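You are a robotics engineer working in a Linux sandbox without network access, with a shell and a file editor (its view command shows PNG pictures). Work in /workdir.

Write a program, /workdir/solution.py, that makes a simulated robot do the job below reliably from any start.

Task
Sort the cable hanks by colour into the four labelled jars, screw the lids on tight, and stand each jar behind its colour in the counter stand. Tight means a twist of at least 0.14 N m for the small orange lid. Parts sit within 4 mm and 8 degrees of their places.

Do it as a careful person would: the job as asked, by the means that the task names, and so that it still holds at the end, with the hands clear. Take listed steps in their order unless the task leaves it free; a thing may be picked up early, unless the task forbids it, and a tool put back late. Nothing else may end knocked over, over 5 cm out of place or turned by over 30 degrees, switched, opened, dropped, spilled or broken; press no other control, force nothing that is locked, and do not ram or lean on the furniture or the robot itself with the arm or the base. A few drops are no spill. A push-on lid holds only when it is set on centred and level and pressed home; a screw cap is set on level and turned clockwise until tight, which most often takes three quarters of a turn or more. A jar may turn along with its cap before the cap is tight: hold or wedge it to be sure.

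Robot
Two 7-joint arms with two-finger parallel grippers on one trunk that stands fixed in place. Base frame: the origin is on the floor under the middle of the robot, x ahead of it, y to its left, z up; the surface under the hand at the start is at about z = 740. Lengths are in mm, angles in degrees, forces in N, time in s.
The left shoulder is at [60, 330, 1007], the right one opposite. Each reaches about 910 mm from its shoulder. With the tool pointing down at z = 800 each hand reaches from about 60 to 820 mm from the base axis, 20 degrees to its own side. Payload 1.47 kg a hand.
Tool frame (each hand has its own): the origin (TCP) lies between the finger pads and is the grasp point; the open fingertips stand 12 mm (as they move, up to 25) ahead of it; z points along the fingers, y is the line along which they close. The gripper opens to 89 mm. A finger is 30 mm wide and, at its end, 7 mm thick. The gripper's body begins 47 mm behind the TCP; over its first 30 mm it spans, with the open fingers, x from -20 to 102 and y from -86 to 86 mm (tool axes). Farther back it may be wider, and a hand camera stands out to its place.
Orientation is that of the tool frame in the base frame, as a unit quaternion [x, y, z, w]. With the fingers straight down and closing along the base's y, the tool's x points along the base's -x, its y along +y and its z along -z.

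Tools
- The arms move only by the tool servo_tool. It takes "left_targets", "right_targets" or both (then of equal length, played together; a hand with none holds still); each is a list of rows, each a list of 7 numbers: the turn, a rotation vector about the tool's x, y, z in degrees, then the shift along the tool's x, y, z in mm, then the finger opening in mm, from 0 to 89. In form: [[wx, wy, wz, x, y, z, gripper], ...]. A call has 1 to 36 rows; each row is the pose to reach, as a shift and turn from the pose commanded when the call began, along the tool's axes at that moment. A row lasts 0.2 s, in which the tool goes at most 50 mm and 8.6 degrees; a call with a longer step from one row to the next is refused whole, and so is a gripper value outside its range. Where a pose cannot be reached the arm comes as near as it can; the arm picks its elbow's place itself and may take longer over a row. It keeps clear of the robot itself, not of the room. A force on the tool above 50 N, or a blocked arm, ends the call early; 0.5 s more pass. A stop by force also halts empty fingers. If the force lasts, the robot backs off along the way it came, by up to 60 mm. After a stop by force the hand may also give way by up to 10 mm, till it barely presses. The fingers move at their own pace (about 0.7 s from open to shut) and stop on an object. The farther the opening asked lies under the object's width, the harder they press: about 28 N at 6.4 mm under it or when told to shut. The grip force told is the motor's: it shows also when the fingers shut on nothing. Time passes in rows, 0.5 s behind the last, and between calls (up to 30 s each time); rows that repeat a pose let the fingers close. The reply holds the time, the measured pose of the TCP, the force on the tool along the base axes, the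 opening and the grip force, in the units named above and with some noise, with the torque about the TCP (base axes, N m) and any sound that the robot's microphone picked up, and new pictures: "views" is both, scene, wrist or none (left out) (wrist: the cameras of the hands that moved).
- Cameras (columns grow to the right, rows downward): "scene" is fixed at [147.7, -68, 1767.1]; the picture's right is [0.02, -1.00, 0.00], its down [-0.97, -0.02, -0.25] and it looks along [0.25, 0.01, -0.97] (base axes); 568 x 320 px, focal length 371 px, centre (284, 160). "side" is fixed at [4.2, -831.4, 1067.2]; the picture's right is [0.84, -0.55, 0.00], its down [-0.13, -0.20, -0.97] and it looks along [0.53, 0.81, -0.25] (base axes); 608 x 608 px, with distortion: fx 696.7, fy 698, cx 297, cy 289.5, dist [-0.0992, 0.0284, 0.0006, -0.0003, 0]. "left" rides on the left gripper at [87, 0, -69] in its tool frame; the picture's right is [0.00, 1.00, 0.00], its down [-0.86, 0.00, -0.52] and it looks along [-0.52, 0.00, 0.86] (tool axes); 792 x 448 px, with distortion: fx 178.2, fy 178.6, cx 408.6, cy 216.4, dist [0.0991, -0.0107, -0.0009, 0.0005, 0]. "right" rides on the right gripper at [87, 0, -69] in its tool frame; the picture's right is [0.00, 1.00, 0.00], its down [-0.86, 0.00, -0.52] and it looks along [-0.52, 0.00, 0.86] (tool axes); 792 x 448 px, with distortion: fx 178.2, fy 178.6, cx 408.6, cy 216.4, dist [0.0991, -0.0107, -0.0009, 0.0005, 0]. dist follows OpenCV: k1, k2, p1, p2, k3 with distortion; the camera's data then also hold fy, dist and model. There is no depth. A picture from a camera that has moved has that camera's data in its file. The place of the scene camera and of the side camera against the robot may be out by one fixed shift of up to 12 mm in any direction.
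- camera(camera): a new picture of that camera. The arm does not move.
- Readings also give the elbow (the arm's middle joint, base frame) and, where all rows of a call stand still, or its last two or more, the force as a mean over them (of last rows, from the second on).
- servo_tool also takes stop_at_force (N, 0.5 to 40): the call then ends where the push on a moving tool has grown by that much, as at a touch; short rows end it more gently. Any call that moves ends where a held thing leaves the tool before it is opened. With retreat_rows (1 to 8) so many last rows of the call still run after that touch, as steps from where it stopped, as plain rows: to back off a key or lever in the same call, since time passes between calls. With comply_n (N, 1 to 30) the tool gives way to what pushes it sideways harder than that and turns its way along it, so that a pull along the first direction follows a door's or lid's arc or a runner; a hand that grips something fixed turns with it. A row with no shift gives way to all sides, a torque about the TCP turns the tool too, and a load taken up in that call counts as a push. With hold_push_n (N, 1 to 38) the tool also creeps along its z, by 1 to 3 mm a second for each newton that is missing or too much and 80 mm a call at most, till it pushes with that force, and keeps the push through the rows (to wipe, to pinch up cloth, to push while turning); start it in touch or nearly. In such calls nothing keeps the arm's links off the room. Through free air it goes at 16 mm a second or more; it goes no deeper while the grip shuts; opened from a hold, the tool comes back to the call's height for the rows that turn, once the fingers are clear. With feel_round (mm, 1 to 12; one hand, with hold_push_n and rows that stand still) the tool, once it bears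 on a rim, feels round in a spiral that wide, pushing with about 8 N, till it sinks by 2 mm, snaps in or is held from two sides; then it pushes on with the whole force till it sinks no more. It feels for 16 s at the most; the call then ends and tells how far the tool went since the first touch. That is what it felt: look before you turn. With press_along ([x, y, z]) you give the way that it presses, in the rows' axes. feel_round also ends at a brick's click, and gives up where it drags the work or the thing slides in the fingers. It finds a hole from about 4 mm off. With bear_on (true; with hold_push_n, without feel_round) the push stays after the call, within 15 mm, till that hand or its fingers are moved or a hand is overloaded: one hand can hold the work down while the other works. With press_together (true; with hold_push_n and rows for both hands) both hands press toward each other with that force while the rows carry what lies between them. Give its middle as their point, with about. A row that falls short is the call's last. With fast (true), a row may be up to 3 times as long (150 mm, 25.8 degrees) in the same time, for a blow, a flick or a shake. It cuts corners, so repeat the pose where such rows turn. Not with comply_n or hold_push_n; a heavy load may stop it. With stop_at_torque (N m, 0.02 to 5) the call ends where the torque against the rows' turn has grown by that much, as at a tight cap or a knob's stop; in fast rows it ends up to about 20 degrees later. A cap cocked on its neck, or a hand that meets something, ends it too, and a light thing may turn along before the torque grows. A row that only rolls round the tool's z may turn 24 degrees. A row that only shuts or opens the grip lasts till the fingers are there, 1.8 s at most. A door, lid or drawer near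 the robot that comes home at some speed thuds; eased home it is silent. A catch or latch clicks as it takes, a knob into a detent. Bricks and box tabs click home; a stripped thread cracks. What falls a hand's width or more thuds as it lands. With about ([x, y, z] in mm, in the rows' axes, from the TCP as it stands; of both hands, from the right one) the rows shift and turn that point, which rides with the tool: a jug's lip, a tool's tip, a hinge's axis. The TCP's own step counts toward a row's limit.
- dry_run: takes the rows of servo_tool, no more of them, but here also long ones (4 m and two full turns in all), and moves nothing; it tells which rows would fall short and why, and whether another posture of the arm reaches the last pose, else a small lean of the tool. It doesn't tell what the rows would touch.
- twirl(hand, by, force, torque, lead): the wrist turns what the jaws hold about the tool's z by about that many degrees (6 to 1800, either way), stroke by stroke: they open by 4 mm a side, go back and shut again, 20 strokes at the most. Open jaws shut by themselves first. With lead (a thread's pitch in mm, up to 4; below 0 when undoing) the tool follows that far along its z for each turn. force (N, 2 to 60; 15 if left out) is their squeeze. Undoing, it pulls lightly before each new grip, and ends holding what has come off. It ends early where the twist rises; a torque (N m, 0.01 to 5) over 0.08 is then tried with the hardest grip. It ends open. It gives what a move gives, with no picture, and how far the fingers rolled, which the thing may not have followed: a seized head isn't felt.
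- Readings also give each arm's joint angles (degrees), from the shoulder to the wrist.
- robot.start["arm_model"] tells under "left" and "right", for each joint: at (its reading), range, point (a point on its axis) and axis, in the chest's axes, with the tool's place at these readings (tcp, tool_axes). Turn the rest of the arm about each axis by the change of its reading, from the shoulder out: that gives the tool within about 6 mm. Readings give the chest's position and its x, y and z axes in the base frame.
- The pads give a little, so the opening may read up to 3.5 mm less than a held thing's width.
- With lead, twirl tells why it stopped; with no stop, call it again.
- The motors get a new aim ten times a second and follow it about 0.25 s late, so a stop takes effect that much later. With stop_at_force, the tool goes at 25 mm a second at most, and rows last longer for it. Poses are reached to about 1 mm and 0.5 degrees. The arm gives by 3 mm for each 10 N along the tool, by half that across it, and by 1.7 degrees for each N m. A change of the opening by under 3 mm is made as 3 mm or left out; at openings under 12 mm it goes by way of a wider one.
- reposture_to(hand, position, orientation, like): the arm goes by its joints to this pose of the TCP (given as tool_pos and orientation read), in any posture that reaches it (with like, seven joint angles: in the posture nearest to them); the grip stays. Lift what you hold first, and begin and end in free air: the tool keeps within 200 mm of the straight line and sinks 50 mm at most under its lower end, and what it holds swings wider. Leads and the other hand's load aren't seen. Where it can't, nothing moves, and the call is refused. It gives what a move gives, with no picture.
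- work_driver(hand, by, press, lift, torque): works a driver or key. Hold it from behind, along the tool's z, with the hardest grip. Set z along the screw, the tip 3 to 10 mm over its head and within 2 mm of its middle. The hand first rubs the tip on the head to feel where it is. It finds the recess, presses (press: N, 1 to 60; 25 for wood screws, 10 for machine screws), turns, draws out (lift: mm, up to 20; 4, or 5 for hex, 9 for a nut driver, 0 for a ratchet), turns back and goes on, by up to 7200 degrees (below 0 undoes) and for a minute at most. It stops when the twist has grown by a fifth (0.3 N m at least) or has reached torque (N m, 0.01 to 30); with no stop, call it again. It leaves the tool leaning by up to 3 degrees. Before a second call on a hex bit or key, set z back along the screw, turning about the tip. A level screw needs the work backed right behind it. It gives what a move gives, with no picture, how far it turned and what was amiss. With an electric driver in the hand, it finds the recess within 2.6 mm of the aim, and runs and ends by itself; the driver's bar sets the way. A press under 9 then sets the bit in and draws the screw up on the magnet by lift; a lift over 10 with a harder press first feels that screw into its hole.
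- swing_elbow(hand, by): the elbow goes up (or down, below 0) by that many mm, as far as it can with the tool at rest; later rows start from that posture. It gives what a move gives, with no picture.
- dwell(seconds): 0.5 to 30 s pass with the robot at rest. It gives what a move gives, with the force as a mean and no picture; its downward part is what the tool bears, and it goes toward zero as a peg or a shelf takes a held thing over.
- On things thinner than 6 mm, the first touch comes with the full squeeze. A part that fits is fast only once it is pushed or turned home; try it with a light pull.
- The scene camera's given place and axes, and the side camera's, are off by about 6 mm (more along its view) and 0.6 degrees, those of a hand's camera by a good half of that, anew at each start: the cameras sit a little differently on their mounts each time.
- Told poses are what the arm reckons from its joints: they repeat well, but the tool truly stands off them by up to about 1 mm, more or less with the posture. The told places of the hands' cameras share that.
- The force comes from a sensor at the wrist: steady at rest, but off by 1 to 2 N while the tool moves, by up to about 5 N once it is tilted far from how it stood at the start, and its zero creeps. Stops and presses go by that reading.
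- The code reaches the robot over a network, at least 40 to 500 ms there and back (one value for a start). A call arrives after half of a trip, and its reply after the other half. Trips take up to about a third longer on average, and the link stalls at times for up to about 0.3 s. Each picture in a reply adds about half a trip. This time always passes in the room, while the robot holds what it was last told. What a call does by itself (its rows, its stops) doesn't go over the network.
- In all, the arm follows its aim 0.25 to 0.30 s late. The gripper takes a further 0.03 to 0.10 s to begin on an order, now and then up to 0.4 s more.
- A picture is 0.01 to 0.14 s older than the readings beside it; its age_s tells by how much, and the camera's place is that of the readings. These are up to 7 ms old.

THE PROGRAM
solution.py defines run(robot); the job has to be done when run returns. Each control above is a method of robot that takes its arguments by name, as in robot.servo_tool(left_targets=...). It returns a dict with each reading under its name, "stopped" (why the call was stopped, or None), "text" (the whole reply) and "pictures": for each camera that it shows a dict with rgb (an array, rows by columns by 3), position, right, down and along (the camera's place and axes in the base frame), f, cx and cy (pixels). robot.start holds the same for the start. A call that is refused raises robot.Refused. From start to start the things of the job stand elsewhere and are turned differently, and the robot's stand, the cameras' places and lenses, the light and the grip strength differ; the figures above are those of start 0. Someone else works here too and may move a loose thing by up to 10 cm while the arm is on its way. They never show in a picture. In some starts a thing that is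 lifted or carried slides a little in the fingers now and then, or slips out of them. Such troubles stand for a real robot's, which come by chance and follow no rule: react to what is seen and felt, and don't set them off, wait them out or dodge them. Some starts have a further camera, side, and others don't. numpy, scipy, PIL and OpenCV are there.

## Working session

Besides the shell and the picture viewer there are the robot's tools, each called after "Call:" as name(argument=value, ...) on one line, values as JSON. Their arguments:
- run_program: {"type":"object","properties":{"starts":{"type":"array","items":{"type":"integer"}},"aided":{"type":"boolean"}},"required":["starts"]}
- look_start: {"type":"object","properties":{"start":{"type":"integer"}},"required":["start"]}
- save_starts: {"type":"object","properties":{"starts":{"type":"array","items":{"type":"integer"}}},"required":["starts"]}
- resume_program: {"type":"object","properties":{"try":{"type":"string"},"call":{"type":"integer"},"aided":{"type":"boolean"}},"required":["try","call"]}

Start 0 reads:
time: 0.0
left_tool_pos: [436.2, 154.6, 1003.0]
left_orientation: [-0.001, 1.0, 0.0, 0.0]
left_force: [0.0, 0.0, 0.0]
left_ft_torque: [0.0, 0.0, 0.0]
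left_gripper_width: 88.8
left_grip_force: 0.0
left_joint angles: [39.6, -11.9, -13.4, 123.3, -3.0, 68.4, -152.4]
left_elbow: [59.0, 345.8, 1304.1]
right_tool_pos: [407.8, -219.0, 1074.2]
right_orientation: [0.0, 1.0, 0.0, 0.0]
right_force: [0.0, 0.0, 0.0]
right_ft_torque: [0.0, 0.0, 0.0]
right_gripper_width: 88.8
right_grip_force: 0.1
right_joint angles: [78.1, -34.9, -44.3, 119.9, -23.6, 86.8, -139.2]
right_elbow: [68.0, -470.8, 1269.0]
chest position: [0.0, -0.0, 1006.9]
chest axes: [[1.0, 0.0004, 0.0], [-0.0004, 1.0, 0.0], [0.0, 0.0, 1.0]]
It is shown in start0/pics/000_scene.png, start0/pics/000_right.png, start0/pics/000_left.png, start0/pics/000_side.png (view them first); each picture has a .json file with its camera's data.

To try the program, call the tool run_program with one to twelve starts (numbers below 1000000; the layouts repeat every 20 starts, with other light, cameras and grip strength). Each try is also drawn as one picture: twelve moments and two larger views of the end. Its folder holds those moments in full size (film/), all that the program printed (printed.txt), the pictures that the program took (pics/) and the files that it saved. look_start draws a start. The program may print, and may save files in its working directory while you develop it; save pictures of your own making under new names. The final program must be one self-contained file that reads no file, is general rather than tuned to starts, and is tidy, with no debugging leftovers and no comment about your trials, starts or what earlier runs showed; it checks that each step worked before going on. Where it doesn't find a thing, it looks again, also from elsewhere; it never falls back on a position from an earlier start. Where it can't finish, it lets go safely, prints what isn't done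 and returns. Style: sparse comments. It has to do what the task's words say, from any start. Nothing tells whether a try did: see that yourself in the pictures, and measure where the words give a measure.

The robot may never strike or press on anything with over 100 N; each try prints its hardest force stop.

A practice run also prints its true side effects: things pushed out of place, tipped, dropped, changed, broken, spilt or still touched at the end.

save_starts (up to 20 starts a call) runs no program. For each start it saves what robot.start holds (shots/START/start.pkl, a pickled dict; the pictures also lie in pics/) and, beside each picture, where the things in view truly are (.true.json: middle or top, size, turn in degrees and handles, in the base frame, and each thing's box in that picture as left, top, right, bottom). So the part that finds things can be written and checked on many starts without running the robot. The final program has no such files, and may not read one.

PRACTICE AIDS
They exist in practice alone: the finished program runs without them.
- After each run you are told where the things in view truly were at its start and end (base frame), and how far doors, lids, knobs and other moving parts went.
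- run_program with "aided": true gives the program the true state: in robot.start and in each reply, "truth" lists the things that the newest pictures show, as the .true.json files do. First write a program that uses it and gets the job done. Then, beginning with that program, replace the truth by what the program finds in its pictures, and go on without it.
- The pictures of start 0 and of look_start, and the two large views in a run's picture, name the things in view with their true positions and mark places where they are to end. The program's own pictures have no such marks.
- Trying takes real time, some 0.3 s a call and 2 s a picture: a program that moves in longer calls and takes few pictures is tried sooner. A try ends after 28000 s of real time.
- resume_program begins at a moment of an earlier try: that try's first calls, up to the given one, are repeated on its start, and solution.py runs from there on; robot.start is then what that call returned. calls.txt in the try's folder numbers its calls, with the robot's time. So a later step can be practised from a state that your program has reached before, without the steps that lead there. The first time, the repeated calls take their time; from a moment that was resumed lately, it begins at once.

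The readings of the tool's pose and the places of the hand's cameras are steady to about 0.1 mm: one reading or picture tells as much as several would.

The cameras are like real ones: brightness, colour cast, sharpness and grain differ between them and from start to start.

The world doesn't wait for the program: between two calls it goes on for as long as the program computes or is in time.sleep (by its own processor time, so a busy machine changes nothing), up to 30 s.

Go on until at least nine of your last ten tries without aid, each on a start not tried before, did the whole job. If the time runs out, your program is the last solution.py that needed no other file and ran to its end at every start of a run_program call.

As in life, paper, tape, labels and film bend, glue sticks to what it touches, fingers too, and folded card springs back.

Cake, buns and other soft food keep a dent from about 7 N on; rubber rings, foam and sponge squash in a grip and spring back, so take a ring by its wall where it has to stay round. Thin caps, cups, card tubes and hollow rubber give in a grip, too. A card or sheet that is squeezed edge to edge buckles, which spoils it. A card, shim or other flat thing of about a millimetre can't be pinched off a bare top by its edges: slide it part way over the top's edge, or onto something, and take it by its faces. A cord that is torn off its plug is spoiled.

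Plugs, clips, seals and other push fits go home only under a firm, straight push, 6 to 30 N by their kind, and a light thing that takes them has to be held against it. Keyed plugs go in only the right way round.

```bash
cd /workdir; ls -laR . | head -50; cat start0/pics/*.json; nproc; free -g; python3 -V; pip list 2>/dev/null
```

```text
.:
total 16
drwxr-xr-x  4 agent agent 4096 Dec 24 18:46 .
drwxr-xr-x 22 root  root  4096 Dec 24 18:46 ..
drwxr-xr-x  2 agent agent 4096 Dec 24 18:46 pics
drwxr-xr-x  3 agent agent 4096 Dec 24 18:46 start0

./pics:
total 8
drwxr-xr-x 2 agent agent 4096 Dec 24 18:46 .
drwxr-xr-x 4 agent agent 4096 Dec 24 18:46 ..

./start0:
total 12
drwxr-xr-x 3 agent agent 4096 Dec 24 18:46 .
drwxr-xr-x 4 agent agent 4096 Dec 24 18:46 ..
drwxr-xr-x 2 agent agent 4096 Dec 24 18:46 pics

./start0/pics:
total 1860
drwxr-xr-x 2 agent agent   4096 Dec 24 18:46 .
drwxr-xr-x 3 agent agent   4096 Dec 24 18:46 ..
-rw-r--r-- 1 agent agent    273 Jan  1  1970 000_left.json
-rw-r--r-- 1 agent agent 561328 Jan  1  1970 000_left.png
-rw-r--r-- 1 agent agent    274 Jan  1  1970 000_right.json
-rw-r--r-- 1 agent agent 417170 Jan  1  1970 000_right.png
-rw-r--r-- 1 agent agent    195 Jan  1  1970 000_scene.json
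-rw-r--r-- 1 agent agent 300615 Jan  1  1970 000_scene.png
-rw-r--r-- 1 agent agent    273 Jan  1  1970 000_side.json
-rw-r--r-- 1 agent agent 592332 Jan  1  1970 000_side.png
{"position": [349.6, 154.3, 1073.6], "right": [-0.0014, 1.0, -0.0001], "down": [0.8556, 0.0012, 0.5175], "along": [0.5175, 0.0006, -0.8556], "f": 178.2, "cx": 408.6, "cy": 216.4, "fy": 178.6, "dist": [0.0991, -0.0107, -0.0009, 0.0005, 0], "model": "radial", "age_s": 0.073}{"position": [320.8, -218.8, 1142.7], "right": [-0.0007, 1.0, -0.0001], "down": [0.8551, 0.0007, 0.5185], "along": [0.5185, 0.0003, -0.8551], "f": 178.2, "cx": 408.6, "cy": 216.4, "fy": 178.6, "dist": [0.0991, -0.0107, -0.0009, 0.0005, 0], "model": "radial", "age_s": 0.067}{"position": [147.7, -68.0, 1767.1], "right": [0.0212, -0.9998, 0.0], "down": [-0.967, -0.0205, -0.2539], "along": [0.2538, 0.0054, -0.9672], "f": 370.7, "cx": 284.0, "cy": 160.0, "age_s": 0.099}{"position": [4.2, -831.4, 1067.2], "right": [0.8358, -0.549, 0.0], "down": [-0.1346, -0.2049, -0.9695], "along": [0.5322, 0.8103, -0.2452], "f": 696.7, "cx": 297.0, "cy": 289.5, "fy": 698.0, "dist": [-0.0992, 0.0284, 0.0006, -0.0003, 0], "model": "radial", "age_s": 0.096}2
               total        used        free      shared  buff/cache   available
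Mem:               3           0           3           0           0           3
Swap:              0           0           0
Python 3.13.15
```

View /workdir/start0/pics/000_scene.png

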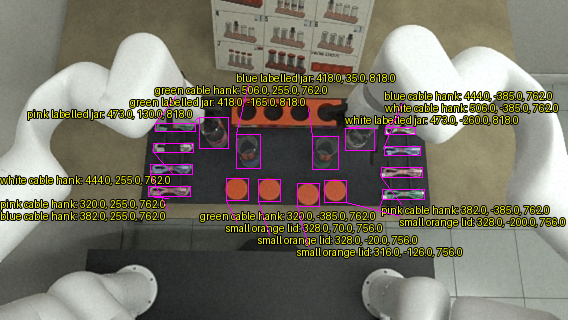

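View /workdir/start0/pics/000_right.png

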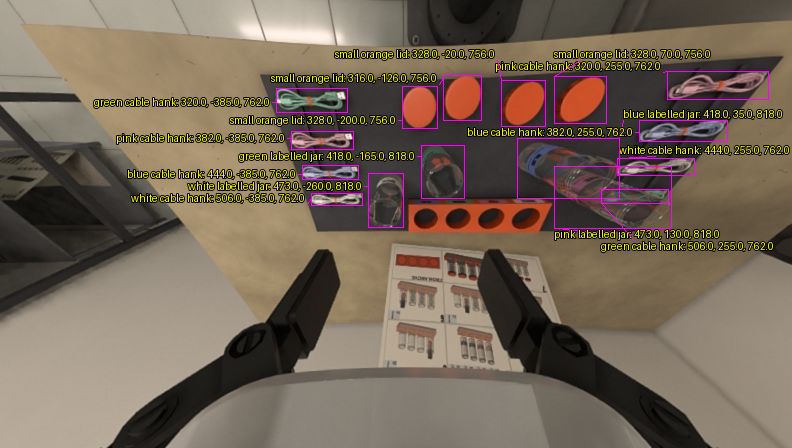

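View /workdir/start0/pics/000_left.png

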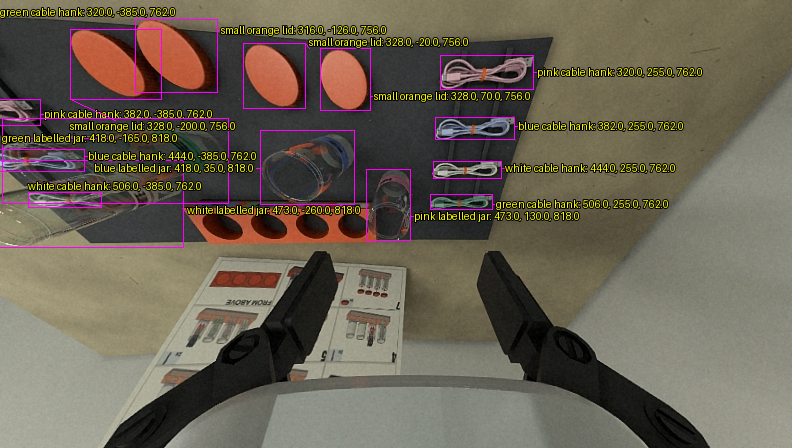

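View /workdir/start0/pics/000_side.png

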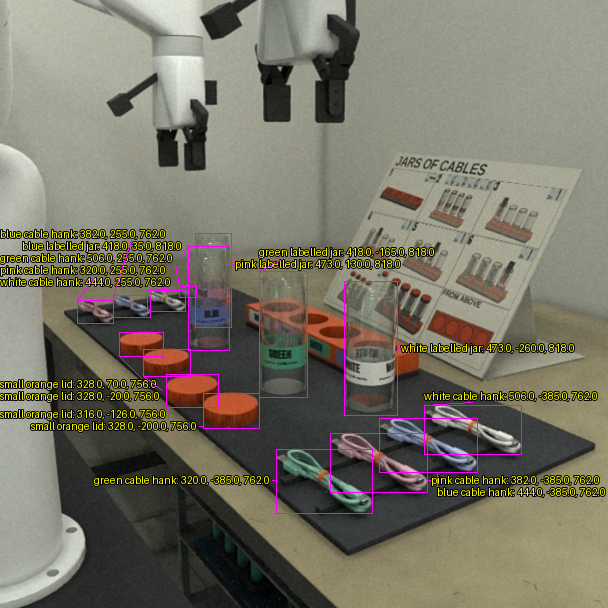

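Call:
save_starts(starts=[0,1,2,3,4,5,6,7,8,9,10,11,12,13,14,15,16,17,18,19])

```text
shots/0: start.pkl, pics/000_scene.true.json, pics/000_right.true.json, pics/000_left.true.json, pics/000_side.true.json
shots/1: start.pkl, pics/000_scene.true.json, pics/000_right.true.json, pics/000_left.true.json, pics/000_side.true.json
shots/2: start.pkl, pics/000_scene.true.json, pics/000_right.true.json, pics/000_left.true.json, pics/000_side.true.json
shots/3: start.pkl, pics/000_scene.true.json, pics/000_right.true.json, pics/000_left.true.json, pics/000_side.true.json
shots/4: start.pkl, pics/000_scene.true.json, pics/000_right.true.json, pics/000_left.true.json, pics/000_side.true.json
shots/5: start.pkl, pics/000_scene.true.json, pics/000_right.true.json, pics/000_left.true.json, pics/000_side.true.json
shots/6: start.pkl, pics/000_scene.true.json, pics/000_right.true.json, pics/000_left.true.json, pics/000_side.true.json
shots/7: start.pkl, pics/000_scene.true.json, pics/000_right.true.json, pics/000_left.true.json, pics/000_side.true.json
shots/8: start.pkl, pics/000_scene.true.json, pics/000_right.true.json, pics/000_left.true.json, pics/000_side.true.json
shots/9: start.pkl, pics/000_scene.true.json, pics/000_right.true.json, pics/000_left.true.json, pics/000_side.true.json
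shots/10: start.pkl, pics/000_scene.true.json, pics/000_right.true.json, pics/000_left.true.json, pics/000_side.true.json
shots/11: start.pkl, pics/000_scene.true.json, pics/000_right.true.json, pics/000_left.true.json, pics/000_side.true.json
shots/12: start.pkl, pics/000_scene.true.json, pics/000_right.true.json, pics/000_left.true.json, pics/000_side.true.json
shots/13: start.pkl, pics/000_scene.true.json, pics/000_right.true.json, pics/000_left.true.json, pics/000_side.true.json
shots/14: start.pkl, pics/000_scene.true.json, pics/000_right.true.json, pics/000_left.true.json, pics/000_side.true.json
shots/15: start.pkl, pics/000_scene.true.json, pics/000_right.true.json, pics/000_left.true.json, pics/000_side.true.json
shots/16: start.pkl, pics/000_scene.true.json, pics/000_right.true.json, pics/000_left.true.json, pics/000_side.true.json
shots/17: start.pkl, pics/000_scene.true.json, pics/000_right.true.json, pics/000_left.true.json, pics/000_side.true.json
shots/18: start.pkl, pics/000_scene.true.json, pics/000_right.true.json, pics/000_left.true.json, pics/000_side.true.json
shots/19: start.pkl, pics/000_scene.true.json, pics/000_right.true.json, pics/000_left.true.json, pics/000_side.true.json
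```

Call:
look_start(start=1)

```text
time: 0.0
left_tool_pos: [531.7, -2.2, 1021.0]
left_orientation: [0.0, 1.0, 0.0, 0.0]
left_force: [0.0, 0.0, 0.0]
left_ft_torque: [0.0, 0.0, 0.0]
left_gripper_width: 88.8
left_grip_force: 0.1
left_joint angles: [17.7, 21.3, 22.2, 82.0, -8.0, 78.3, -139.8]
left_elbow: [199.1, 264.9, 1262.1]
right_tool_pos: [471.1, -357.4, 1057.0]
right_orientation: [0.0, 1.0, 0.0, 0.0]
right_force: [0.0, 0.0, 0.0]
right_ft_torque: [0.0, 0.0, 0.0]
right_gripper_width: 88.8
right_grip_force: 0.1
right_joint angles: [-60.8, -21.0, 48.0, 115.4, 15.7, 79.5, 162.3]
right_elbow: [58.9, -248.2, 1293.1]
chest position: [-0.1, -0.1, 1007.1]
chest axes: [[1.0, 0.0, 0.0], [0.0, 1.0, 0.0], [0.0, 0.0, 1.0]]
pictures: runs/002_start1/pics/000_scene.png, runs/002_start1/pics/000_right.png, runs/002_start1/pics/000_left.png, runs/002_start1/pics/000_side.png
```

```bash
cd /workdir; ls shots/0 shots/0/pics; cat shots/0/pics/000_scene.true.json; echo; python3 -c "
import pickle
s=pickle.load(open('shots/0/start.pkl','rb'))
for k,v in s.items():
    if k=='pictures':
        for c,p in v.items(): print(c,{a:(b if a!='rgb' else b.shape) for a,b in p.items()})
    else: print(k,':',v)
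"; python3 -c "import cv2,scipy,numpy,PIL;print(cv2.__version__,scipy.__version__,numpy.__version__,PIL.__version__)"; python3 -c "import matplotlib"; python3 -c "import sklearn";python3 -c "import torch"; which gcc g++ cc
```

```text
shots/0:
pics
start.pkl

shots/0/pics:
000_left.json
000_left.png
000_left.true.json
000_right.json
000_right.png
000_right.true.json
000_scene.json
000_scene.png
000_scene.true.json
000_side.json
000_side.png
000_side.true.json
{"time_s": 0.0, "things": [{"name": "white labelled jar", "centre": [473.0, -260.0, 818.0], "size": [55.0, 55.0, 140.0], "yaw": -90.0, "tilt": 0, "foot_top_z": [748.0, 888.0], "box": [345, 128, 374, 150]}, {"name": "white cable hank", "centre": [444.0, 255.0, 762.0], "size": [14.0, 28.0, 113.0], "yaw": 94.0, "tilt": 90, "foot_top_z": [755.0, 769.0], "box": [153, 143, 193, 152]}, {"name": "white cable hank", "centre": [506.0, -385.0, 762.0], "size": [14.0, 28.0, 113.0], "yaw": 94.0, "tilt": 90, "foot_top_z": [755.0, 769.0], "box": [385, 127, 415, 134]}, {"name": "pink labelled jar", "centre": [473.0, 130.0, 818.0], "size": [55.0, 55.0, 140.0], "yaw": -65.0, "tilt": 0, "foot_top_z": [748.0, 888.0], "box": [199, 117, 228, 148]}, {"name": "pink cable hank", "centre": [320.0, 255.0, 762.0], "size": [14.0, 28.0, 113.0], "yaw": 94.0, "tilt": 90, "foot_top_z": [755.0, 769.0], "box": [148, 186, 190, 196]}, {"name": "pink cable hank", "centre": [382.0, -385.0, 762.0], "size": [14.0, 28.0, 113.0], "yaw": 94.0, "tilt": 90, "foot_top_z": [755.0, 769.0], "box": [381, 167, 422, 177]}, {"name": "green labelled jar", "centre": [418.0, -165.0, 818.0], "size": [55.0, 55.0, 140.0], "yaw": -40.0, "tilt": 0, "foot_top_z": [748.0, 888.0], "box": [312, 136, 338, 169]}, {"name": "green cable hank", "centre": [506.0, 255.0, 762.0], "size":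 [14.0, 28.0, 113.0], "yaw": 94.0, "tilt": 90, "foot_top_z": [755.0, 769.0], "box": [155, 123, 195, 131]}, {"name": "green cable hank", "centre": [320.0, -385.0, 762.0], "size": [14.0, 28.0, 113.0], "yaw": 94.0, "tilt": 90, "foot_top_z": [755.0, 769.0], "box": [382, 189, 424, 199]}, {"name": "blue labelled jar", "centre": [418.0, 35.0, 818.0], "size": [55.0, 55.0, 140.0], "yaw": -15.0, "tilt": 0, "foot_top_z": [748.0, 888.0], "box": [236, 134, 260, 168]}, {"name": "blue cable hank", "centre": [382.0, 255.0, 762.0], "size": [14.0, 28.0, 113.0], "yaw": 94.0, "tilt": 90, "foot_top_z": [755.0, 769.0], "box": [150, 164, 192, 174]}, {"name": "blue cable hank", "centre": [444.0, -385.0, 762.0], "size": [14.0, 28.0, 113.0], "yaw": 94.0, "tilt": 90, "foot_top_z": [755.0, 769.0], "box": [384, 146, 420, 155]}, {"name": "small orange lid", "centre": [328.0, 70.0, 756.0], "size": [59.0, 59.0, 16.0], "yaw": 90.0, "tilt": 0, "foot_top_z": [748.0, 764.0], "box": [226, 178, 248, 200]}, {"name": "small orange lid", "centre": [328.0, -20.0, 756.0], "size": [59.0, 59.0, 16.0], "yaw": 120.0, "tilt": 0, "foot_top_z": [748.0, 764.0], "box": [258, 179, 280, 201]}, {"name": "small orange lid", "centre": [316.0, -126.0, 756.0], "size": [59.0, 59.0, 16.0], "yaw": 83.0, "tilt": 0, "foot_top_z": [748.0, 764.0], "box": [297, 183, 319, 206]}, {"name": "small orange lid", "centre": [328.0, -200.0, 756.0], "size": [59.0, 59.0, 16.0], "yaw": -180.0, "tilt": 0, "foot_top_z": [748.0, 764.0], "box": [324, 180, 346, 202]}]}
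stopped : None
text : time: 0.0
left_tool_pos: [436.2, 154.6, 1003.0]
left_orientation: [-0.001, 1.0, 0.0, 0.0]
left_force: [0.0, 0.0, 0.0]
left_ft_torque: [0.0, 0.0, 0.0]
left_gripper_width: 88.8
left_grip_force: 0.0
left_joint angles: [39.6, -11.9, -13.4, 123.3, -3.0, 68.4, -152.4]
left_elbow: [59.0, 345.8, 1304.1]
right_tool_pos: [407.8, -219.0, 1074.2]
right_orientation: [0.0, 1.0, 0.0, 0.0]
right_force: [0.0, 0.0, 0.0]
right_ft_torque: [0.0, 0.0, 0.0]
right_gripper_width: 88.8
right_grip_force: 0.1
right_joint angles: [78.1, -34.9, -44.3, 119.9, -23.6, 86.8, -139.2]
right_elbow: [68.0, -470.8, 1269.0]
chest position: [0.0, -0.0, 1006.9]
chest axes: [[1.0, 0.0004, 0.0], [-0.0004, 1.0, 0.0], [0.0, 0.0, 1.0]]
time : 0.0
left_tool_pos : [436.2, 154.6, 1003.0]
left_orientation : [-0.001, 1.0, 0.0, 0.0]
left_force : [0.0, 0.0, 0.0]
left_ft_torque : [0.0, 0.0, 0.0]
left_gripper_width : 88.8
left_grip_force : 0.0
left_joint angles : [39.6, -11.9, -13.4, 123.3, -3.0, 68.4, -152.4]
left_elbow : [59.0, 345.8, 1304.1]
right_tool_pos : [407.8, -219.0, 1074.2]
right_orientation : [0.0, 1.0, 0.0, 0.0]
right_force : [0.0, 0.0, 0.0]
right_ft_torque : [0.0, 0.0, 0.0]
right_gripper_width : 88.8
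right_grip_force : 0.1
right_joint angles : [78.1, -34.9, -44.3, 119.9, -23.6, 86.8, -139.2]
right_elbow : [68.0, -470.8, 1269.0]
chest position : [0.0, -0.0, 1006.9]
chest axes : [[1.0, 0.0004, 0.0], [-0.0004, 1.0, 0.0], [0.0, 0.0, 1.0]]
scene {'position': array([ 147.7,  -68. , 1767.1]), 'right': array([ 0.0212, -0.9998,  0.    ]), 'down': array([-0.967 , -0.0205, -0.2539]), 'along': array([ 0.2538,  0.0054, -0.9672]), 'f': 370.7, 'cx': 284.0, 'cy': 160.0, 'age_s': 0.099, 'rgb': (320, 568, 3)}
right {'position': array([ 320.8, -218.8, 1142.7]), 'right': array([-7.e-04,  1.e+00, -1.e-04]), 'down': array([8.551e-01, 7.000e-04, 5.185e-01]), 'along': array([ 5.185e-01,  3.000e-04, -8.551e-01]), 'f': 178.2, 'cx': 408.6, 'cy': 216.4, 'fy': 178.6, 'dist': array([ 0.0991, -0.0107, -0.0009,  0.0005,  0.    ]), 'model': 'radial', 'age_s': 0.067, 'rgb': (448, 792, 3)}
left {'position': array([ 349.6,  154.3, 1073.6]), 'right': array([-1.4e-03,  1.0e+00, -1.0e-04]), 'down': array([0.8556, 0.0012, 0.5175]), 'along': array([ 5.175e-01,  6.000e-04, -8.556e-01]), 'f': 178.2, 'cx': 408.6, 'cy': 216.4, 'fy': 178.6, 'dist': array([ 0.0991, -0.0107, -0.0009,  0.0005,  0.    ]), 'model': 'radial', 'age_s': 0.073, 'rgb': (448, 792, 3)}
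side {'position': array([   4.2, -831.4, 1067.2]), 'right': array([ 0.8358, -0.549 ,  0.    ]), 'down': array([-0.1346, -0.2049, -0.9695]), 'along': array([ 0.5322,  0.8103, -0.2452]), 'f': 696.7, 'cx': 297.0, 'cy': 289.5, 'fy': 698.0, 'dist': array([-0.0992,  0.0284,  0.0006, -0.0003,  0.    ]), 'model': 'radial', 'age_s': 0.096, 'rgb': (608, 608, 3)}
arm_model : {'left': {'at': [39.56, -11.95, -13.42, 123.31, -2.96, 68.36, -152.43], 'range': [[-175.0, 175.0], [-116.0, 118.0], [-175.0, 175.0], [-3.0, 181.0], [-175.0, 175.0], [-95.0, 178.0], [-175.0, 175.0]], 'point': [[60.0, 330.0, 0.0], [60.0, 330.0, 0.0], [13.2, 368.6, 286.7], [59.5, 346.2, 297.2], [369.0, 189.5, 242.8], [369.0, 189.5, 242.8], [436.4, 154.4, 145.7]], 'axis': [[0.0, 0.0, -1.0], [0.6368, 0.771, 0.0], [0.1596, -0.1318, -0.9783], [0.4444, 0.8945, -0.048], [-0.8243, 0.4293, 0.369], [0.4619, 0.8869, 0.0], [0.0002, -0.0001, 1.0]], 'slides': [False, False, False, False, False, False, False], 'tcp': [436.4, 154.4, -4.0], 'tool_axes': [[-1.0, -0.001, 0.0002], [-0.001, 1.0, 0.0001], [-0.0002, 0.0001, -1.0]]}, 'right': {'at': [78.09, -34.89, -44.28, 119.95, -23.61, 86.83, -139.21], 'range': [[-175.0, 175.0], [-116.0, 118.0], [-175.0, 175.0], [-3.0, 181.0], [-175.0, 175.0], [-95.0, 178.0], [-175.0, 175.0]], 'point': [[60.0, -330.0, 0.0], [60.0, -330.0, 0.0], [25.4, -494.0, 240.3], [67.6, -471.4, 261.8], [349.7, -268.9, 314.0], [349.7, -268.9, 314.0], [407.3, -219.2, 217.1]], 'axis': [[0.0, 0.0, 1.0], [-0.9785, 0.2064, 0.0], [-0.1181, -0.5597, 0.8203], [-0.5823, 0.7081, 0.3994], [0.7559, 0.6524, -0.0546], [-0.6534, 0.757, -0.0005], [0.0008, 0.0, -1.0]], 'slides': [False, False, False, False, False, False, False], 'tcp': [407.5, -219.2, 67.3], 'tool_axes': [[-1.0, -0.0002, -0.0008], [-0.0002, 1.0, 0.0], [0.0008, 0.0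, -1.0]]}}
4.12.0 1.16.1 2.3.5 12.3.0Traceback (most recent call last):
  File "<string>", line 1, in <module>
    import matplotlib
ModuleNotFoundError: No module named 'matplotlib'
Traceback (most recent call last):
  File "<string>", line 1, in <module>
    import sklearn
ModuleNotFoundError: No module named 'sklearn'
Traceback (most recent call last):
  File "<string>", line 1, in <module>
    import torch
ModuleNotFoundError: No module named 'torch'
which: no gcc in (/usr/local/sbin:/usr/local/bin:/usr/sbin:/usr/bin:/sbin:/bin)
which: no g++ in (/usr/local/sbin:/usr/local/bin:/usr/sbin:/usr/bin:/sbin:/bin)
which: no cc in (/usr/local/sbin:/usr/local/bin:/usr/sbin:/usr/bin:/sbin:/bin)
```

```bash
cd /workdir; mkdir -p v; cat > common.py <<'E'
import pickle, json, numpy as np, cv2
from PIL import Image
def load(s):
    return pickle.load(open(f'/workdir/shots/{s}/start.pkl','rb'))
def truth(s):
    out={}
    import glob
    for f in glob.glob(f'/workdir/shots/{s}/pics/*.true.json'):
        for t in json.load(open(f))['things']:
            out[(t['name'],tuple(t['centre']))]=t
    return list(out.values())
def save(a,name,k=1):
    if k!=1: a=cv2.resize(a,None,fx=k,fy=k,interpolation=cv2.INTER_CUBIC)
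    Image.fromarray(a).save('/workdir/v/'+name+'.png')
E
python3 -c "
from common import *
for s in range(20):
    st=load(s); print('---',s,list(st['pictures']),st['left_tool_pos'],st['right_tool_pos'], st['pictures']['scene']['position'], st['pictures']['scene']['f'],st['pictures']['left']['f'])
    T=sorted(truth(s),key=lambda t:(t['name'].split()[-1],t['centre'][1]))
    for kind in ('jar','lid','hank'):
        print('  ',kind,[(t['name'].split()[0],*map(int,t['centre']),int(t['yaw'])) for t in T if t['name'].endswith(kind)], set(tuple(t['size']) for t in T if t['name'].endswith(kind)))
    print([t for t in T if t['name'].split()[-1] not in ('jar','lid','hank')])
s=load(0)
save(s['pictures']['side']['rgb'],'side0',2)
save(s['pictures']['scene']['rgb'][0:220,130:450],'scene0',4)
save(s['pictures']['right']['rgb'][40:400,250:790],'right0',3)
"
```

```text
--- 0 ['scene', 'right', 'left', 'side'] [436.2, 154.6, 1003.0] [407.8, -219.0, 1074.2] [ 147.7  -68.  1767.1] 370.7 178.2
   jar [('white', 473, -260, 818, -90), ('green', 418, -165, 818, -40), ('blue', 418, 35, 818, -15), ('pink', 473, 130, 818, -65)] {(55.0, 55.0, 140.0)}
   lid [('small', 328, -200, 756, -180), ('small', 316, -126, 756, 83), ('small', 328, -20, 756, 120), ('small', 328, 70, 756, 90)] {(59.0, 59.0, 16.0)}
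   hank [('white', 506, -385, 762, 94), ('pink', 382, -385, 762, 94), ('green', 320, -385, 762, 94), ('blue', 444, -385, 762, 94), ('white', 444, 255, 762, 94), ('pink', 320, 255, 762, 94), ('green', 506, 255, 762, 94), ('blue', 382, 255, 762, 94)] {(14.0, 28.0, 113.0)}
[]
--- 1 ['scene', 'right', 'left', 'side'] [531.7, -2.2, 1021.0] [471.1, -357.4, 1057.0] [ 112.1  -74.5 1776.5] 395.4 178.2
   jar [('white', 410, -324, 818, 169), ('green', 371, -226, 818, 131), ('blue', 368, -15, 818, -15), ('pink', 423, 80, 818, -65)] {(55.0, 55.0, 140.0)}
   lid [('small', 278, -250, 756, 180), ('small', 278, -160, 756, 150), ('small', 278, -70, 756, 120), ('small', 278, 20, 756, 90)] {(59.0, 59.0, 16.0)}
   hank [('white', 456, -435, 762, 94), ('pink', 332, -435, 762, 94), ('green', 270, -435, 762, 94), ('blue', 394, -435, 762, 94), ('white', 394, 205, 762, 94), ('pink', 270, 205, 762, 94), ('green', 456, 205, 762, 94), ('blue', 332, 205, 762, 94)] {(14.0, 28.0, 113.0)}
[]
--- 2 ['scene', 'right', 'left', 'side'] [402.1, 229.0, 1030.2] [381.8, -86.9, 1070.0] [ 702.3  243.1 1742. ] 387.4 178.2
   jar [('white', 523, -110, 818, -90), ('green', 468, -15, 818, -40), ('blue', 468, 185, 818, -15), ('pink', 523, 280, 818, -65)] {(55.0, 55.0, 140.0)}
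   lid [('small', 378, -50, 756, -180), ('small', 378, 40, 756, 150), ('small', 378, 130, 756, 120), ('small', 369, 231, 756, 165)] {(59.0, 59.0, 16.0)}
   hank [('white', 556, -235, 762, 94), ('pink', 432, -235, 762, 94), ('green', 370, -235, 762, 94), ('blue', 494, -235, 762, 94), ('white', 494, 405, 762, 94), ('pink', 370, 405, 762, 94), ('green', 556, 405, 762, 94), ('blue', 432, 405, 762, 94)] {(14.0, 28.0, 113.0)}
[]
--- 3 ['scene', 'right', 'left', 'side'] [404.2, 225.0, 1030.6] [442.8, -135.0, 1012.7] [ 130.5   21.8 1775.5] 376.1 178.2
   jar [('white', 423, -160, 818, -90), ('green', 368, -65, 818, -40), ('blue', 375, 127, 818, -61), ('pink', 423, 230, 818, -65)] {(55.0, 55.0, 140.0)}
   lid [('small', 278, -100, 756, -180), ('small', 278, -10, 756, 150), ('small', 278, 80, 756, 120), ('small', 278, 170, 756, 90)] {(59.0, 59.0, 16.0)}
   hank [('white', 456, -285, 762, 94), ('pink', 332, -285, 762, 94), ('green', 270, -285, 762, 94), ('blue', 394, -285, 762, 94), ('white', 394, 355, 762, 94), ('pink', 270, 355, 762, 94), ('green', 456, 355, 762, 94), ('blue', 332, 355, 762, 94)] {(14.0, 28.0, 113.0)}
[]
--- 4 ['scene', 'right', 'left', 'side'] [393.3, 244.8, 1102.9] [381.4, -87.9, 1065.2] [ 445.1   64.3 2151.8] 436.8 178.2
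   jar [('white', 423, -110, 818, -90), ('green', 368, -15, 818, -40), ('blue', 368, 185, 818, -15), ('pink', 434, 292, 818, -74)] {(55.0, 55.0, 140.0)}
   lid [('small', 278, -50, 756, 180), ('small', 278, 40, 756, 150), ('small', 278, 130, 756, 120), ('small', 278, 220, 756, 90)] {(59.0, 59.0, 16.0)}
   hank [('white', 456, -235, 762, 94), ('pink', 332, -235, 762, 94), ('green', 270, -235, 762, 94), ('blue', 394, -235, 762, 94), ('white', 394, 405, 762, 94), ('pink', 270, 405, 762, 94), ('green', 456, 405, 762, 94), ('blue', 332, 405, 762, 94)] {(14.0, 28.0, 113.0)}
[]
--- 5 ['scene', 'right', 'left', 'side'] [442.9, 132.5, 1002.8] [433.2, -163.6, 1057.1] [ 131.6   95.9 1735.1] 355.7 178.2
   jar [('white', 523, -210, 818, -90), ('green', 486, -115, 818, 88), ('blue', 468, 85, 818, -15), ('pink', 523, 180, 818, -65)] {(55.0, 55.0, 140.0)}
   lid [('small', 378, -150, 756, -180), ('small', 378, -60, 756, 150), ('small', 378, 30, 756, 120), ('small', 378, 120, 756, 90)] {(59.0, 59.0, 16.0)}
   hank [('white', 556, -335, 762, 94), ('pink', 432, -335, 762, 94), ('green', 370, -335, 762, 94), ('blue', 494, -335, 762, 94), ('white', 494, 305, 762, 94), ('pink', 370, 305, 762, 94), ('green', 556, 305, 762, 94), ('blue', 432, 305, 762, 94)] {(14.0, 28.0, 113.0)}
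[]
--- 6 ['scene', 'right', 'left', 'side'] [429.8, 171.0, 1031.7] [373.7, -117.2, 1094.9] [ 703.4   69.2 1755.9] 376.0 178.2
   jar [('white', 537, -175, 818, 77), ('green', 468, -65, 818, -40), ('blue', 471, 148, 818, 86), ('pink', 523, 230, 818, -65)] {(55.0, 55.0, 140.0)}
   lid [('small', 378, -100, 756, -180), ('small', 378, -10, 756, 150), ('small', 378, 80, 756, 120), ('small', 378, 170, 756, 90)] {(59.0, 59.0, 16.0)}
   hank [('white', 556, -285, 762, 94), ('pink', 432, -285, 762, 94), ('green', 370, -285, 762, 94), ('blue', 494, -285, 762, 94), ('white', 494, 355, 762, 94), ('pink', 370, 355, 762, 94), ('green', 556, 355, 762, 94), ('blue', 432, 355, 762, 94)] {(14.0, 28.0, 113.0)}
[]
--- 7 ['scene', 'right', 'left', 'side'] [389.9, 40.0, 1093.1] [501.3, -342.1, 1032.0] [ 648.    31.9 1768.6] 306.8 178.2
   jar [('white', 574, -319, 818, -90), ('green', 524, -229, 818, 81), ('blue', 518, -15, 818, -15), ('pink', 573, 80, 818, -65)] {(55.0, 55.0, 140.0)}
   lid [('small', 428, -250, 756, 180), ('small', 428, -160, 756, 150), ('small', 428, -70, 756, 120), ('small', 428, 20, 756, 90)] {(59.0, 59.0, 16.0)}
   hank [('white', 606, -435, 762, 94), ('pink', 482, -435, 762, 94), ('green', 420, -435, 762, 94), ('blue', 544, -435, 762, 94), ('white', 544, 205, 762, 94), ('pink', 420, 205, 762, 94), ('green', 606, 205, 762, 94), ('blue', 482, 205, 762, 94)] {(14.0, 28.0, 113.0)}
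[]
--- 8 ['scene', 'right', 'left', 'side'] [416.4, 202.7, 1034.5] [427.5, -177.8, 1052.4] [  80.9  -59.2 1753.5] 439.4 178.2
   jar [('white', 458, -146, 818, 87), ('green', 418, -65, 818, -40), ('blue', 427, 126, 818, 164), ('pink', 473, 230, 818, -65)] {(55.0, 55.0, 140.0)}
   lid [('small', 328, -100, 756, -180), ('small', 328, -10, 756, 150), ('small', 328, 80, 756, 120), ('small', 328, 170, 756, 90)] {(59.0, 59.0, 16.0)}
   hank [('white', 506, -285, 762, 94), ('pink', 382, -285, 762, 94), ('green', 320, -285, 762, 94), ('blue', 444, -285, 762, 94), ('white', 444, 355, 762, 94), ('pink', 320, 355, 762, 94), ('green', 506, 355, 762, 94), ('blue', 382, 355, 762, 94)] {(14.0, 28.0, 113.0)}
[]
--- 9 ['scene', 'right', 'left', 'side'] [383.8, 79.4, 1101.3] [441.1, -351.4, 1003.5] [ 672.   136.  1739.9] 354.5 178.2
   jar [('white', 573, -310, 818, -90), ('green', 518, -215, 818, -40), ('blue', 518, -15, 818, -15), ('pink', 560, 85, 818, 75)] {(55.0, 55.0, 140.0)}
   lid [('small', 428, -250, 756, -180), ('small', 428, -160, 756, 150), ('small', 428, -70, 756, 120), ('small', 428, 20, 756, 90)] {(59.0, 59.0, 16.0)}
   hank [('white', 606, -435, 762, 94), ('pink', 482, -435, 762, 94), ('green', 420, -435, 762, 94), ('blue', 544, -435, 762, 94), ('white', 544, 205, 762, 94), ('pink', 420, 205, 762, 94), ('green', 606, 205, 762, 94), ('blue', 482, 205, 762, 94)] {(14.0, 28.0, 113.0)}
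[]
--- 10 ['scene', 'right', 'left', 'side'] [445.5, 123.4, 1012.1] [449.4, -249.8, 1013.4] [ 695.7 -168.8 1768.3] 333.4 178.2
   jar [('white', 591, -266, 818, 100), ('green', 518, -165, 818, -40), ('blue', 518, 35, 818, -15), ('pink', 573, 130, 818, -65)] {(55.0, 55.0, 140.0)}
   lid [('small', 428, -200, 756, -180), ('small', 428, -110, 756, 150), ('small', 428, -20, 756, 120), ('small', 431, 89, 756, 4)] {(59.0, 59.0, 16.0)}
   hank [('white', 606, -385, 762, 94), ('pink', 482, -385, 762, 94), ('green', 420, -385, 762, 94), ('blue', 544, -385, 762, 94), ('white', 544, 255, 762, 94), ('pink', 420, 255, 762, 94), ('green', 606, 255, 762, 94), ('blue', 482, 255, 762, 94)] {(14.0, 28.0, 113.0)}
[]
--- 11 ['scene', 'right', 'left', 'side'] [477.9, 119.7, 1007.2] [492.1, -299.1, 1022.4] [ 775.9 -129.4 1748.7] 373.3 178.2
   jar [('white', 573, -310, 818, -90), ('green', 518, -215, 818, -40), ('blue', 518, -15, 818, -15), ('pink', 573, 80, 818, -65)] {(55.0, 55.0, 140.0)}
   lid [('small', 428, -250, 756, -180), ('small', 428, -160, 756, 150), ('small', 428, -70, 756, 120), ('small', 428, 20, 756, 90)] {(59.0, 59.0, 16.0)}
   hank [('white', 606, -435, 762, 94), ('pink', 482, -435, 762, 94), ('green', 420, -435, 762, 94), ('blue', 544, -435, 762, 94), ('white', 544, 205, 762, 94), ('pink', 420, 205, 762, 94), ('green', 606, 205, 762, 94), ('blue', 482, 205, 762, 94)] {(14.0, 28.0, 113.0)}
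[]
--- 12 ['scene', 'right', 'left', 'side'] [386.8, 254.4, 1098.2] [456.0, -81.5, 1046.7] [ 540.9  418.2 1729.1] 337.9 178.2
   jar [('white', 573, -110, 818, -90), ('green', 518, -15, 818, -40), ('blue', 518, 185, 818, -15), ('pink', 563, 295, 818, 76)] {(55.0, 55.0, 140.0)}
   lid [('small', 428, -50, 756, -180), ('small', 428, 40, 756, 150), ('small', 428, 130, 756, 120), ('small', 428, 220, 756, 90)] {(59.0, 59.0, 16.0)}
   hank [('white', 606, -235, 762, 94), ('pink', 482, -235, 762, 94), ('green', 420, -235, 762, 94), ('blue', 544, -235, 762, 94), ('white', 544, 405, 762, 94), ('pink', 420, 405, 762, 94), ('green', 606, 405, 762, 94), ('blue', 482, 405, 762, 94)] {(14.0, 28.0, 113.0)}
[]
--- 13 ['scene', 'right', 'left', 'side'] [443.3, 133.3, 1047.7] [397.6, -238.4, 1103.8] [ -54.4 -368.4 1636.1] 377.2 178.2
   jar [('white', 404, -221, 818, -96), ('green', 368, -115, 818, -40), ('blue', 368, 85, 818, -15), ('pink', 423, 180, 818, -65)] {(55.0, 55.0, 140.0)}
   lid [('small', 278, -150, 756, -180), ('small', 278, -60, 756, 150), ('small', 278, 30, 756, 120), ('small', 278, 120, 756, 90)] {(59.0, 59.0, 16.0)}
   hank [('white', 456, -335, 762, 94), ('pink', 332, -335, 762, 94), ('green', 270, -335, 762, 94), ('blue', 394, -335, 762, 94), ('white', 394, 305, 762, 94), ('pink', 270, 305, 762, 94), ('green', 456, 305, 762, 94), ('blue', 332, 305, 762, 94)] {(14.0, 28.0, 113.0)}
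[]
--- 14 ['scene', 'right', 'left', 'side'] [391.4, 246.5, 1069.2] [553.3, -248.0, 995.5] [  45.3  -28.8 1735.9] 414.1 178.2
   jar [('white', 481, -177, 818, -91), ('green', 418, -65, 818, -40), ('blue', 418, 135, 818, -15), ('pink', 473, 230, 818, -65)] {(55.0, 55.0, 140.0)}
   lid [('small', 328, -100, 756, -180), ('small', 328, -10, 756, 150), ('small', 328, 80, 756, 120), ('small', 328, 170, 756, 90)] {(59.0, 59.0, 16.0)}
   hank [('white', 506, -285, 762, 94), ('pink', 382, -285, 762, 94), ('green', 320, -285, 762, 94), ('blue', 444, -285, 762, 94), ('white', 444, 355, 762, 94), ('pink', 320, 355, 762, 94), ('green', 506, 355, 762, 94), ('blue', 382, 355, 762, 94)] {(14.0, 28.0, 113.0)}
[]
--- 15 ['scene', 'right', 'left', 'side'] [427.3, 177.2, 1058.2] [458.6, -246.2, 1002.0] [ 163.1  -68.7 1756.6] 393.1 178.2
   jar [('white', 456, -217, 818, -145), ('green', 418, -115, 818, -40), ('blue', 418, 85, 818, -15), ('pink', 473, 180, 818, -65)] {(55.0, 55.0, 140.0)}
   lid [('small', 328, -150, 756, -180), ('small', 328, -60, 756, 150), ('small', 328, 30, 756, 120), ('small', 328, 120, 756, 90)] {(59.0, 59.0, 16.0)}
   hank [('white', 506, -335, 762, 94), ('pink', 382, -335, 762, 94), ('green', 320, -335, 762, 94), ('blue', 444, -335, 762, 94), ('white', 444, 305, 762, 94), ('pink', 320, 305, 762, 94), ('green', 506, 305, 762, 94), ('blue', 382, 305, 762, 94)] {(14.0, 28.0, 113.0)}
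[]
--- 16 ['scene', 'right', 'left', 'side'] [409.7, 215.7, 1090.0] [372.7, -118.7, 1086.9] [ 574.5  -51.1 1788.6] 279.7 178.2
   jar [('white', 573, -160, 818, -90), ('green', 518, -65, 818, -40), ('blue', 518, 135, 818, -15), ('pink', 572, 248, 818, 104)] {(55.0, 55.0, 140.0)}
   lid [('small', 428, -100, 756, -180), ('small', 428, -10, 756, 150), ('small', 428, 80, 756, 120), ('small', 428, 170, 756, 90)] {(59.0, 59.0, 16.0)}
   hank [('white', 606, -285, 762, 94), ('pink', 482, -285, 762, 94), ('green', 420, -285, 762, 94), ('blue', 544, -285, 762, 94), ('white', 544, 355, 762, 94), ('pink', 420, 355, 762, 94), ('green', 606, 355, 762, 94), ('blue', 482, 355, 762, 94)] {(14.0, 28.0, 113.0)}
[]
--- 17 ['scene', 'right', 'left', 'side'] [415.9, 203.9, 1062.8] [434.9, -159.8, 1058.0] [ 139.5 -156.9 1761.3] 401.5 178.2
   jar [('white', 453, -224, 818, 73), ('green', 418, -115, 818, -40), ('blue', 418, 85, 818, -15), ('pink', 473, 180, 818, -65)] {(55.0, 55.0, 140.0)}
   lid [('small', 328, -150, 756, -180), ('small', 328, -60, 756, 150), ('small', 328, 30, 756, 120), ('small', 336, 138, 756, -2)] {(59.0, 59.0, 16.0)}
   hank [('white', 506, -335, 762, 94), ('pink', 382, -335, 762, 94), ('green', 320, -335, 762, 94), ('blue', 444, -335, 762, 94), ('white', 444, 305, 762, 94), ('pink', 320, 305, 762, 94), ('green', 506, 305, 762, 94), ('blue', 382, 305, 762, 94)] {(14.0, 28.0, 113.0)}
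[]
--- 18 ['scene', 'right', 'left', 'side'] [368.6, 132.7, 1075.5] [400.3, -230.9, 1032.0] [ 731.3  217.3 2091.5] 439.6 178.2
   jar [('white', 559, -266, 818, 176), ('green', 518, -165, 818, -40), ('blue', 518, 35, 818, -15), ('pink', 573, 130, 818, -65)] {(55.0, 55.0, 140.0)}
   lid [('small', 421, -215, 756, -47), ('small', 428, -110, 756, 150), ('small', 428, -20, 756, 120), ('small', 428, 70, 756, 90)] {(59.0, 59.0, 16.0)}
   hank [('white', 606, -385, 762, 94), ('pink', 482, -385, 762, 94), ('green', 420, -385, 762, 94), ('blue', 544, -385, 762, 94), ('white', 544, 255, 762, 94), ('pink', 420, 255, 762, 94), ('green', 606, 255, 762, 94), ('blue', 482, 255, 762, 94)] {(14.0, 28.0, 113.0)}
[]
--- 19 ['scene', 'right', 'left', 'side'] [450.5, 105.6, 1036.1] [377.7, -267.5, 1103.7] [ 722.5   72.9 1755. ] 386.4 178.2
   jar [('white', 557, -253, 818, -8), ('green', 518, -165, 818, -40), ('blue', 518, 35, 818, -15), ('pink', 573, 130, 818, -65)] {(55.0, 55.0, 140.0)}
   lid [('small', 428, -200, 756, -180), ('small', 428, -110, 756, 150), ('small', 428, -20, 756, 120), ('small', 428, 70, 756, 90)] {(59.0, 59.0, 16.0)}
   hank [('white', 606, -385, 762, 94), ('pink', 482, -385, 762, 94), ('green', 420, -385, 762, 94), ('blue', 544, -385, 762, 94), ('white', 544, 255, 762, 94), ('pink', 420, 255, 762, 94), ('green', 606, 255, 762, 94), ('blue', 482, 255, 762, 94)] {(14.0, 28.0, 113.0)}
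[]
```

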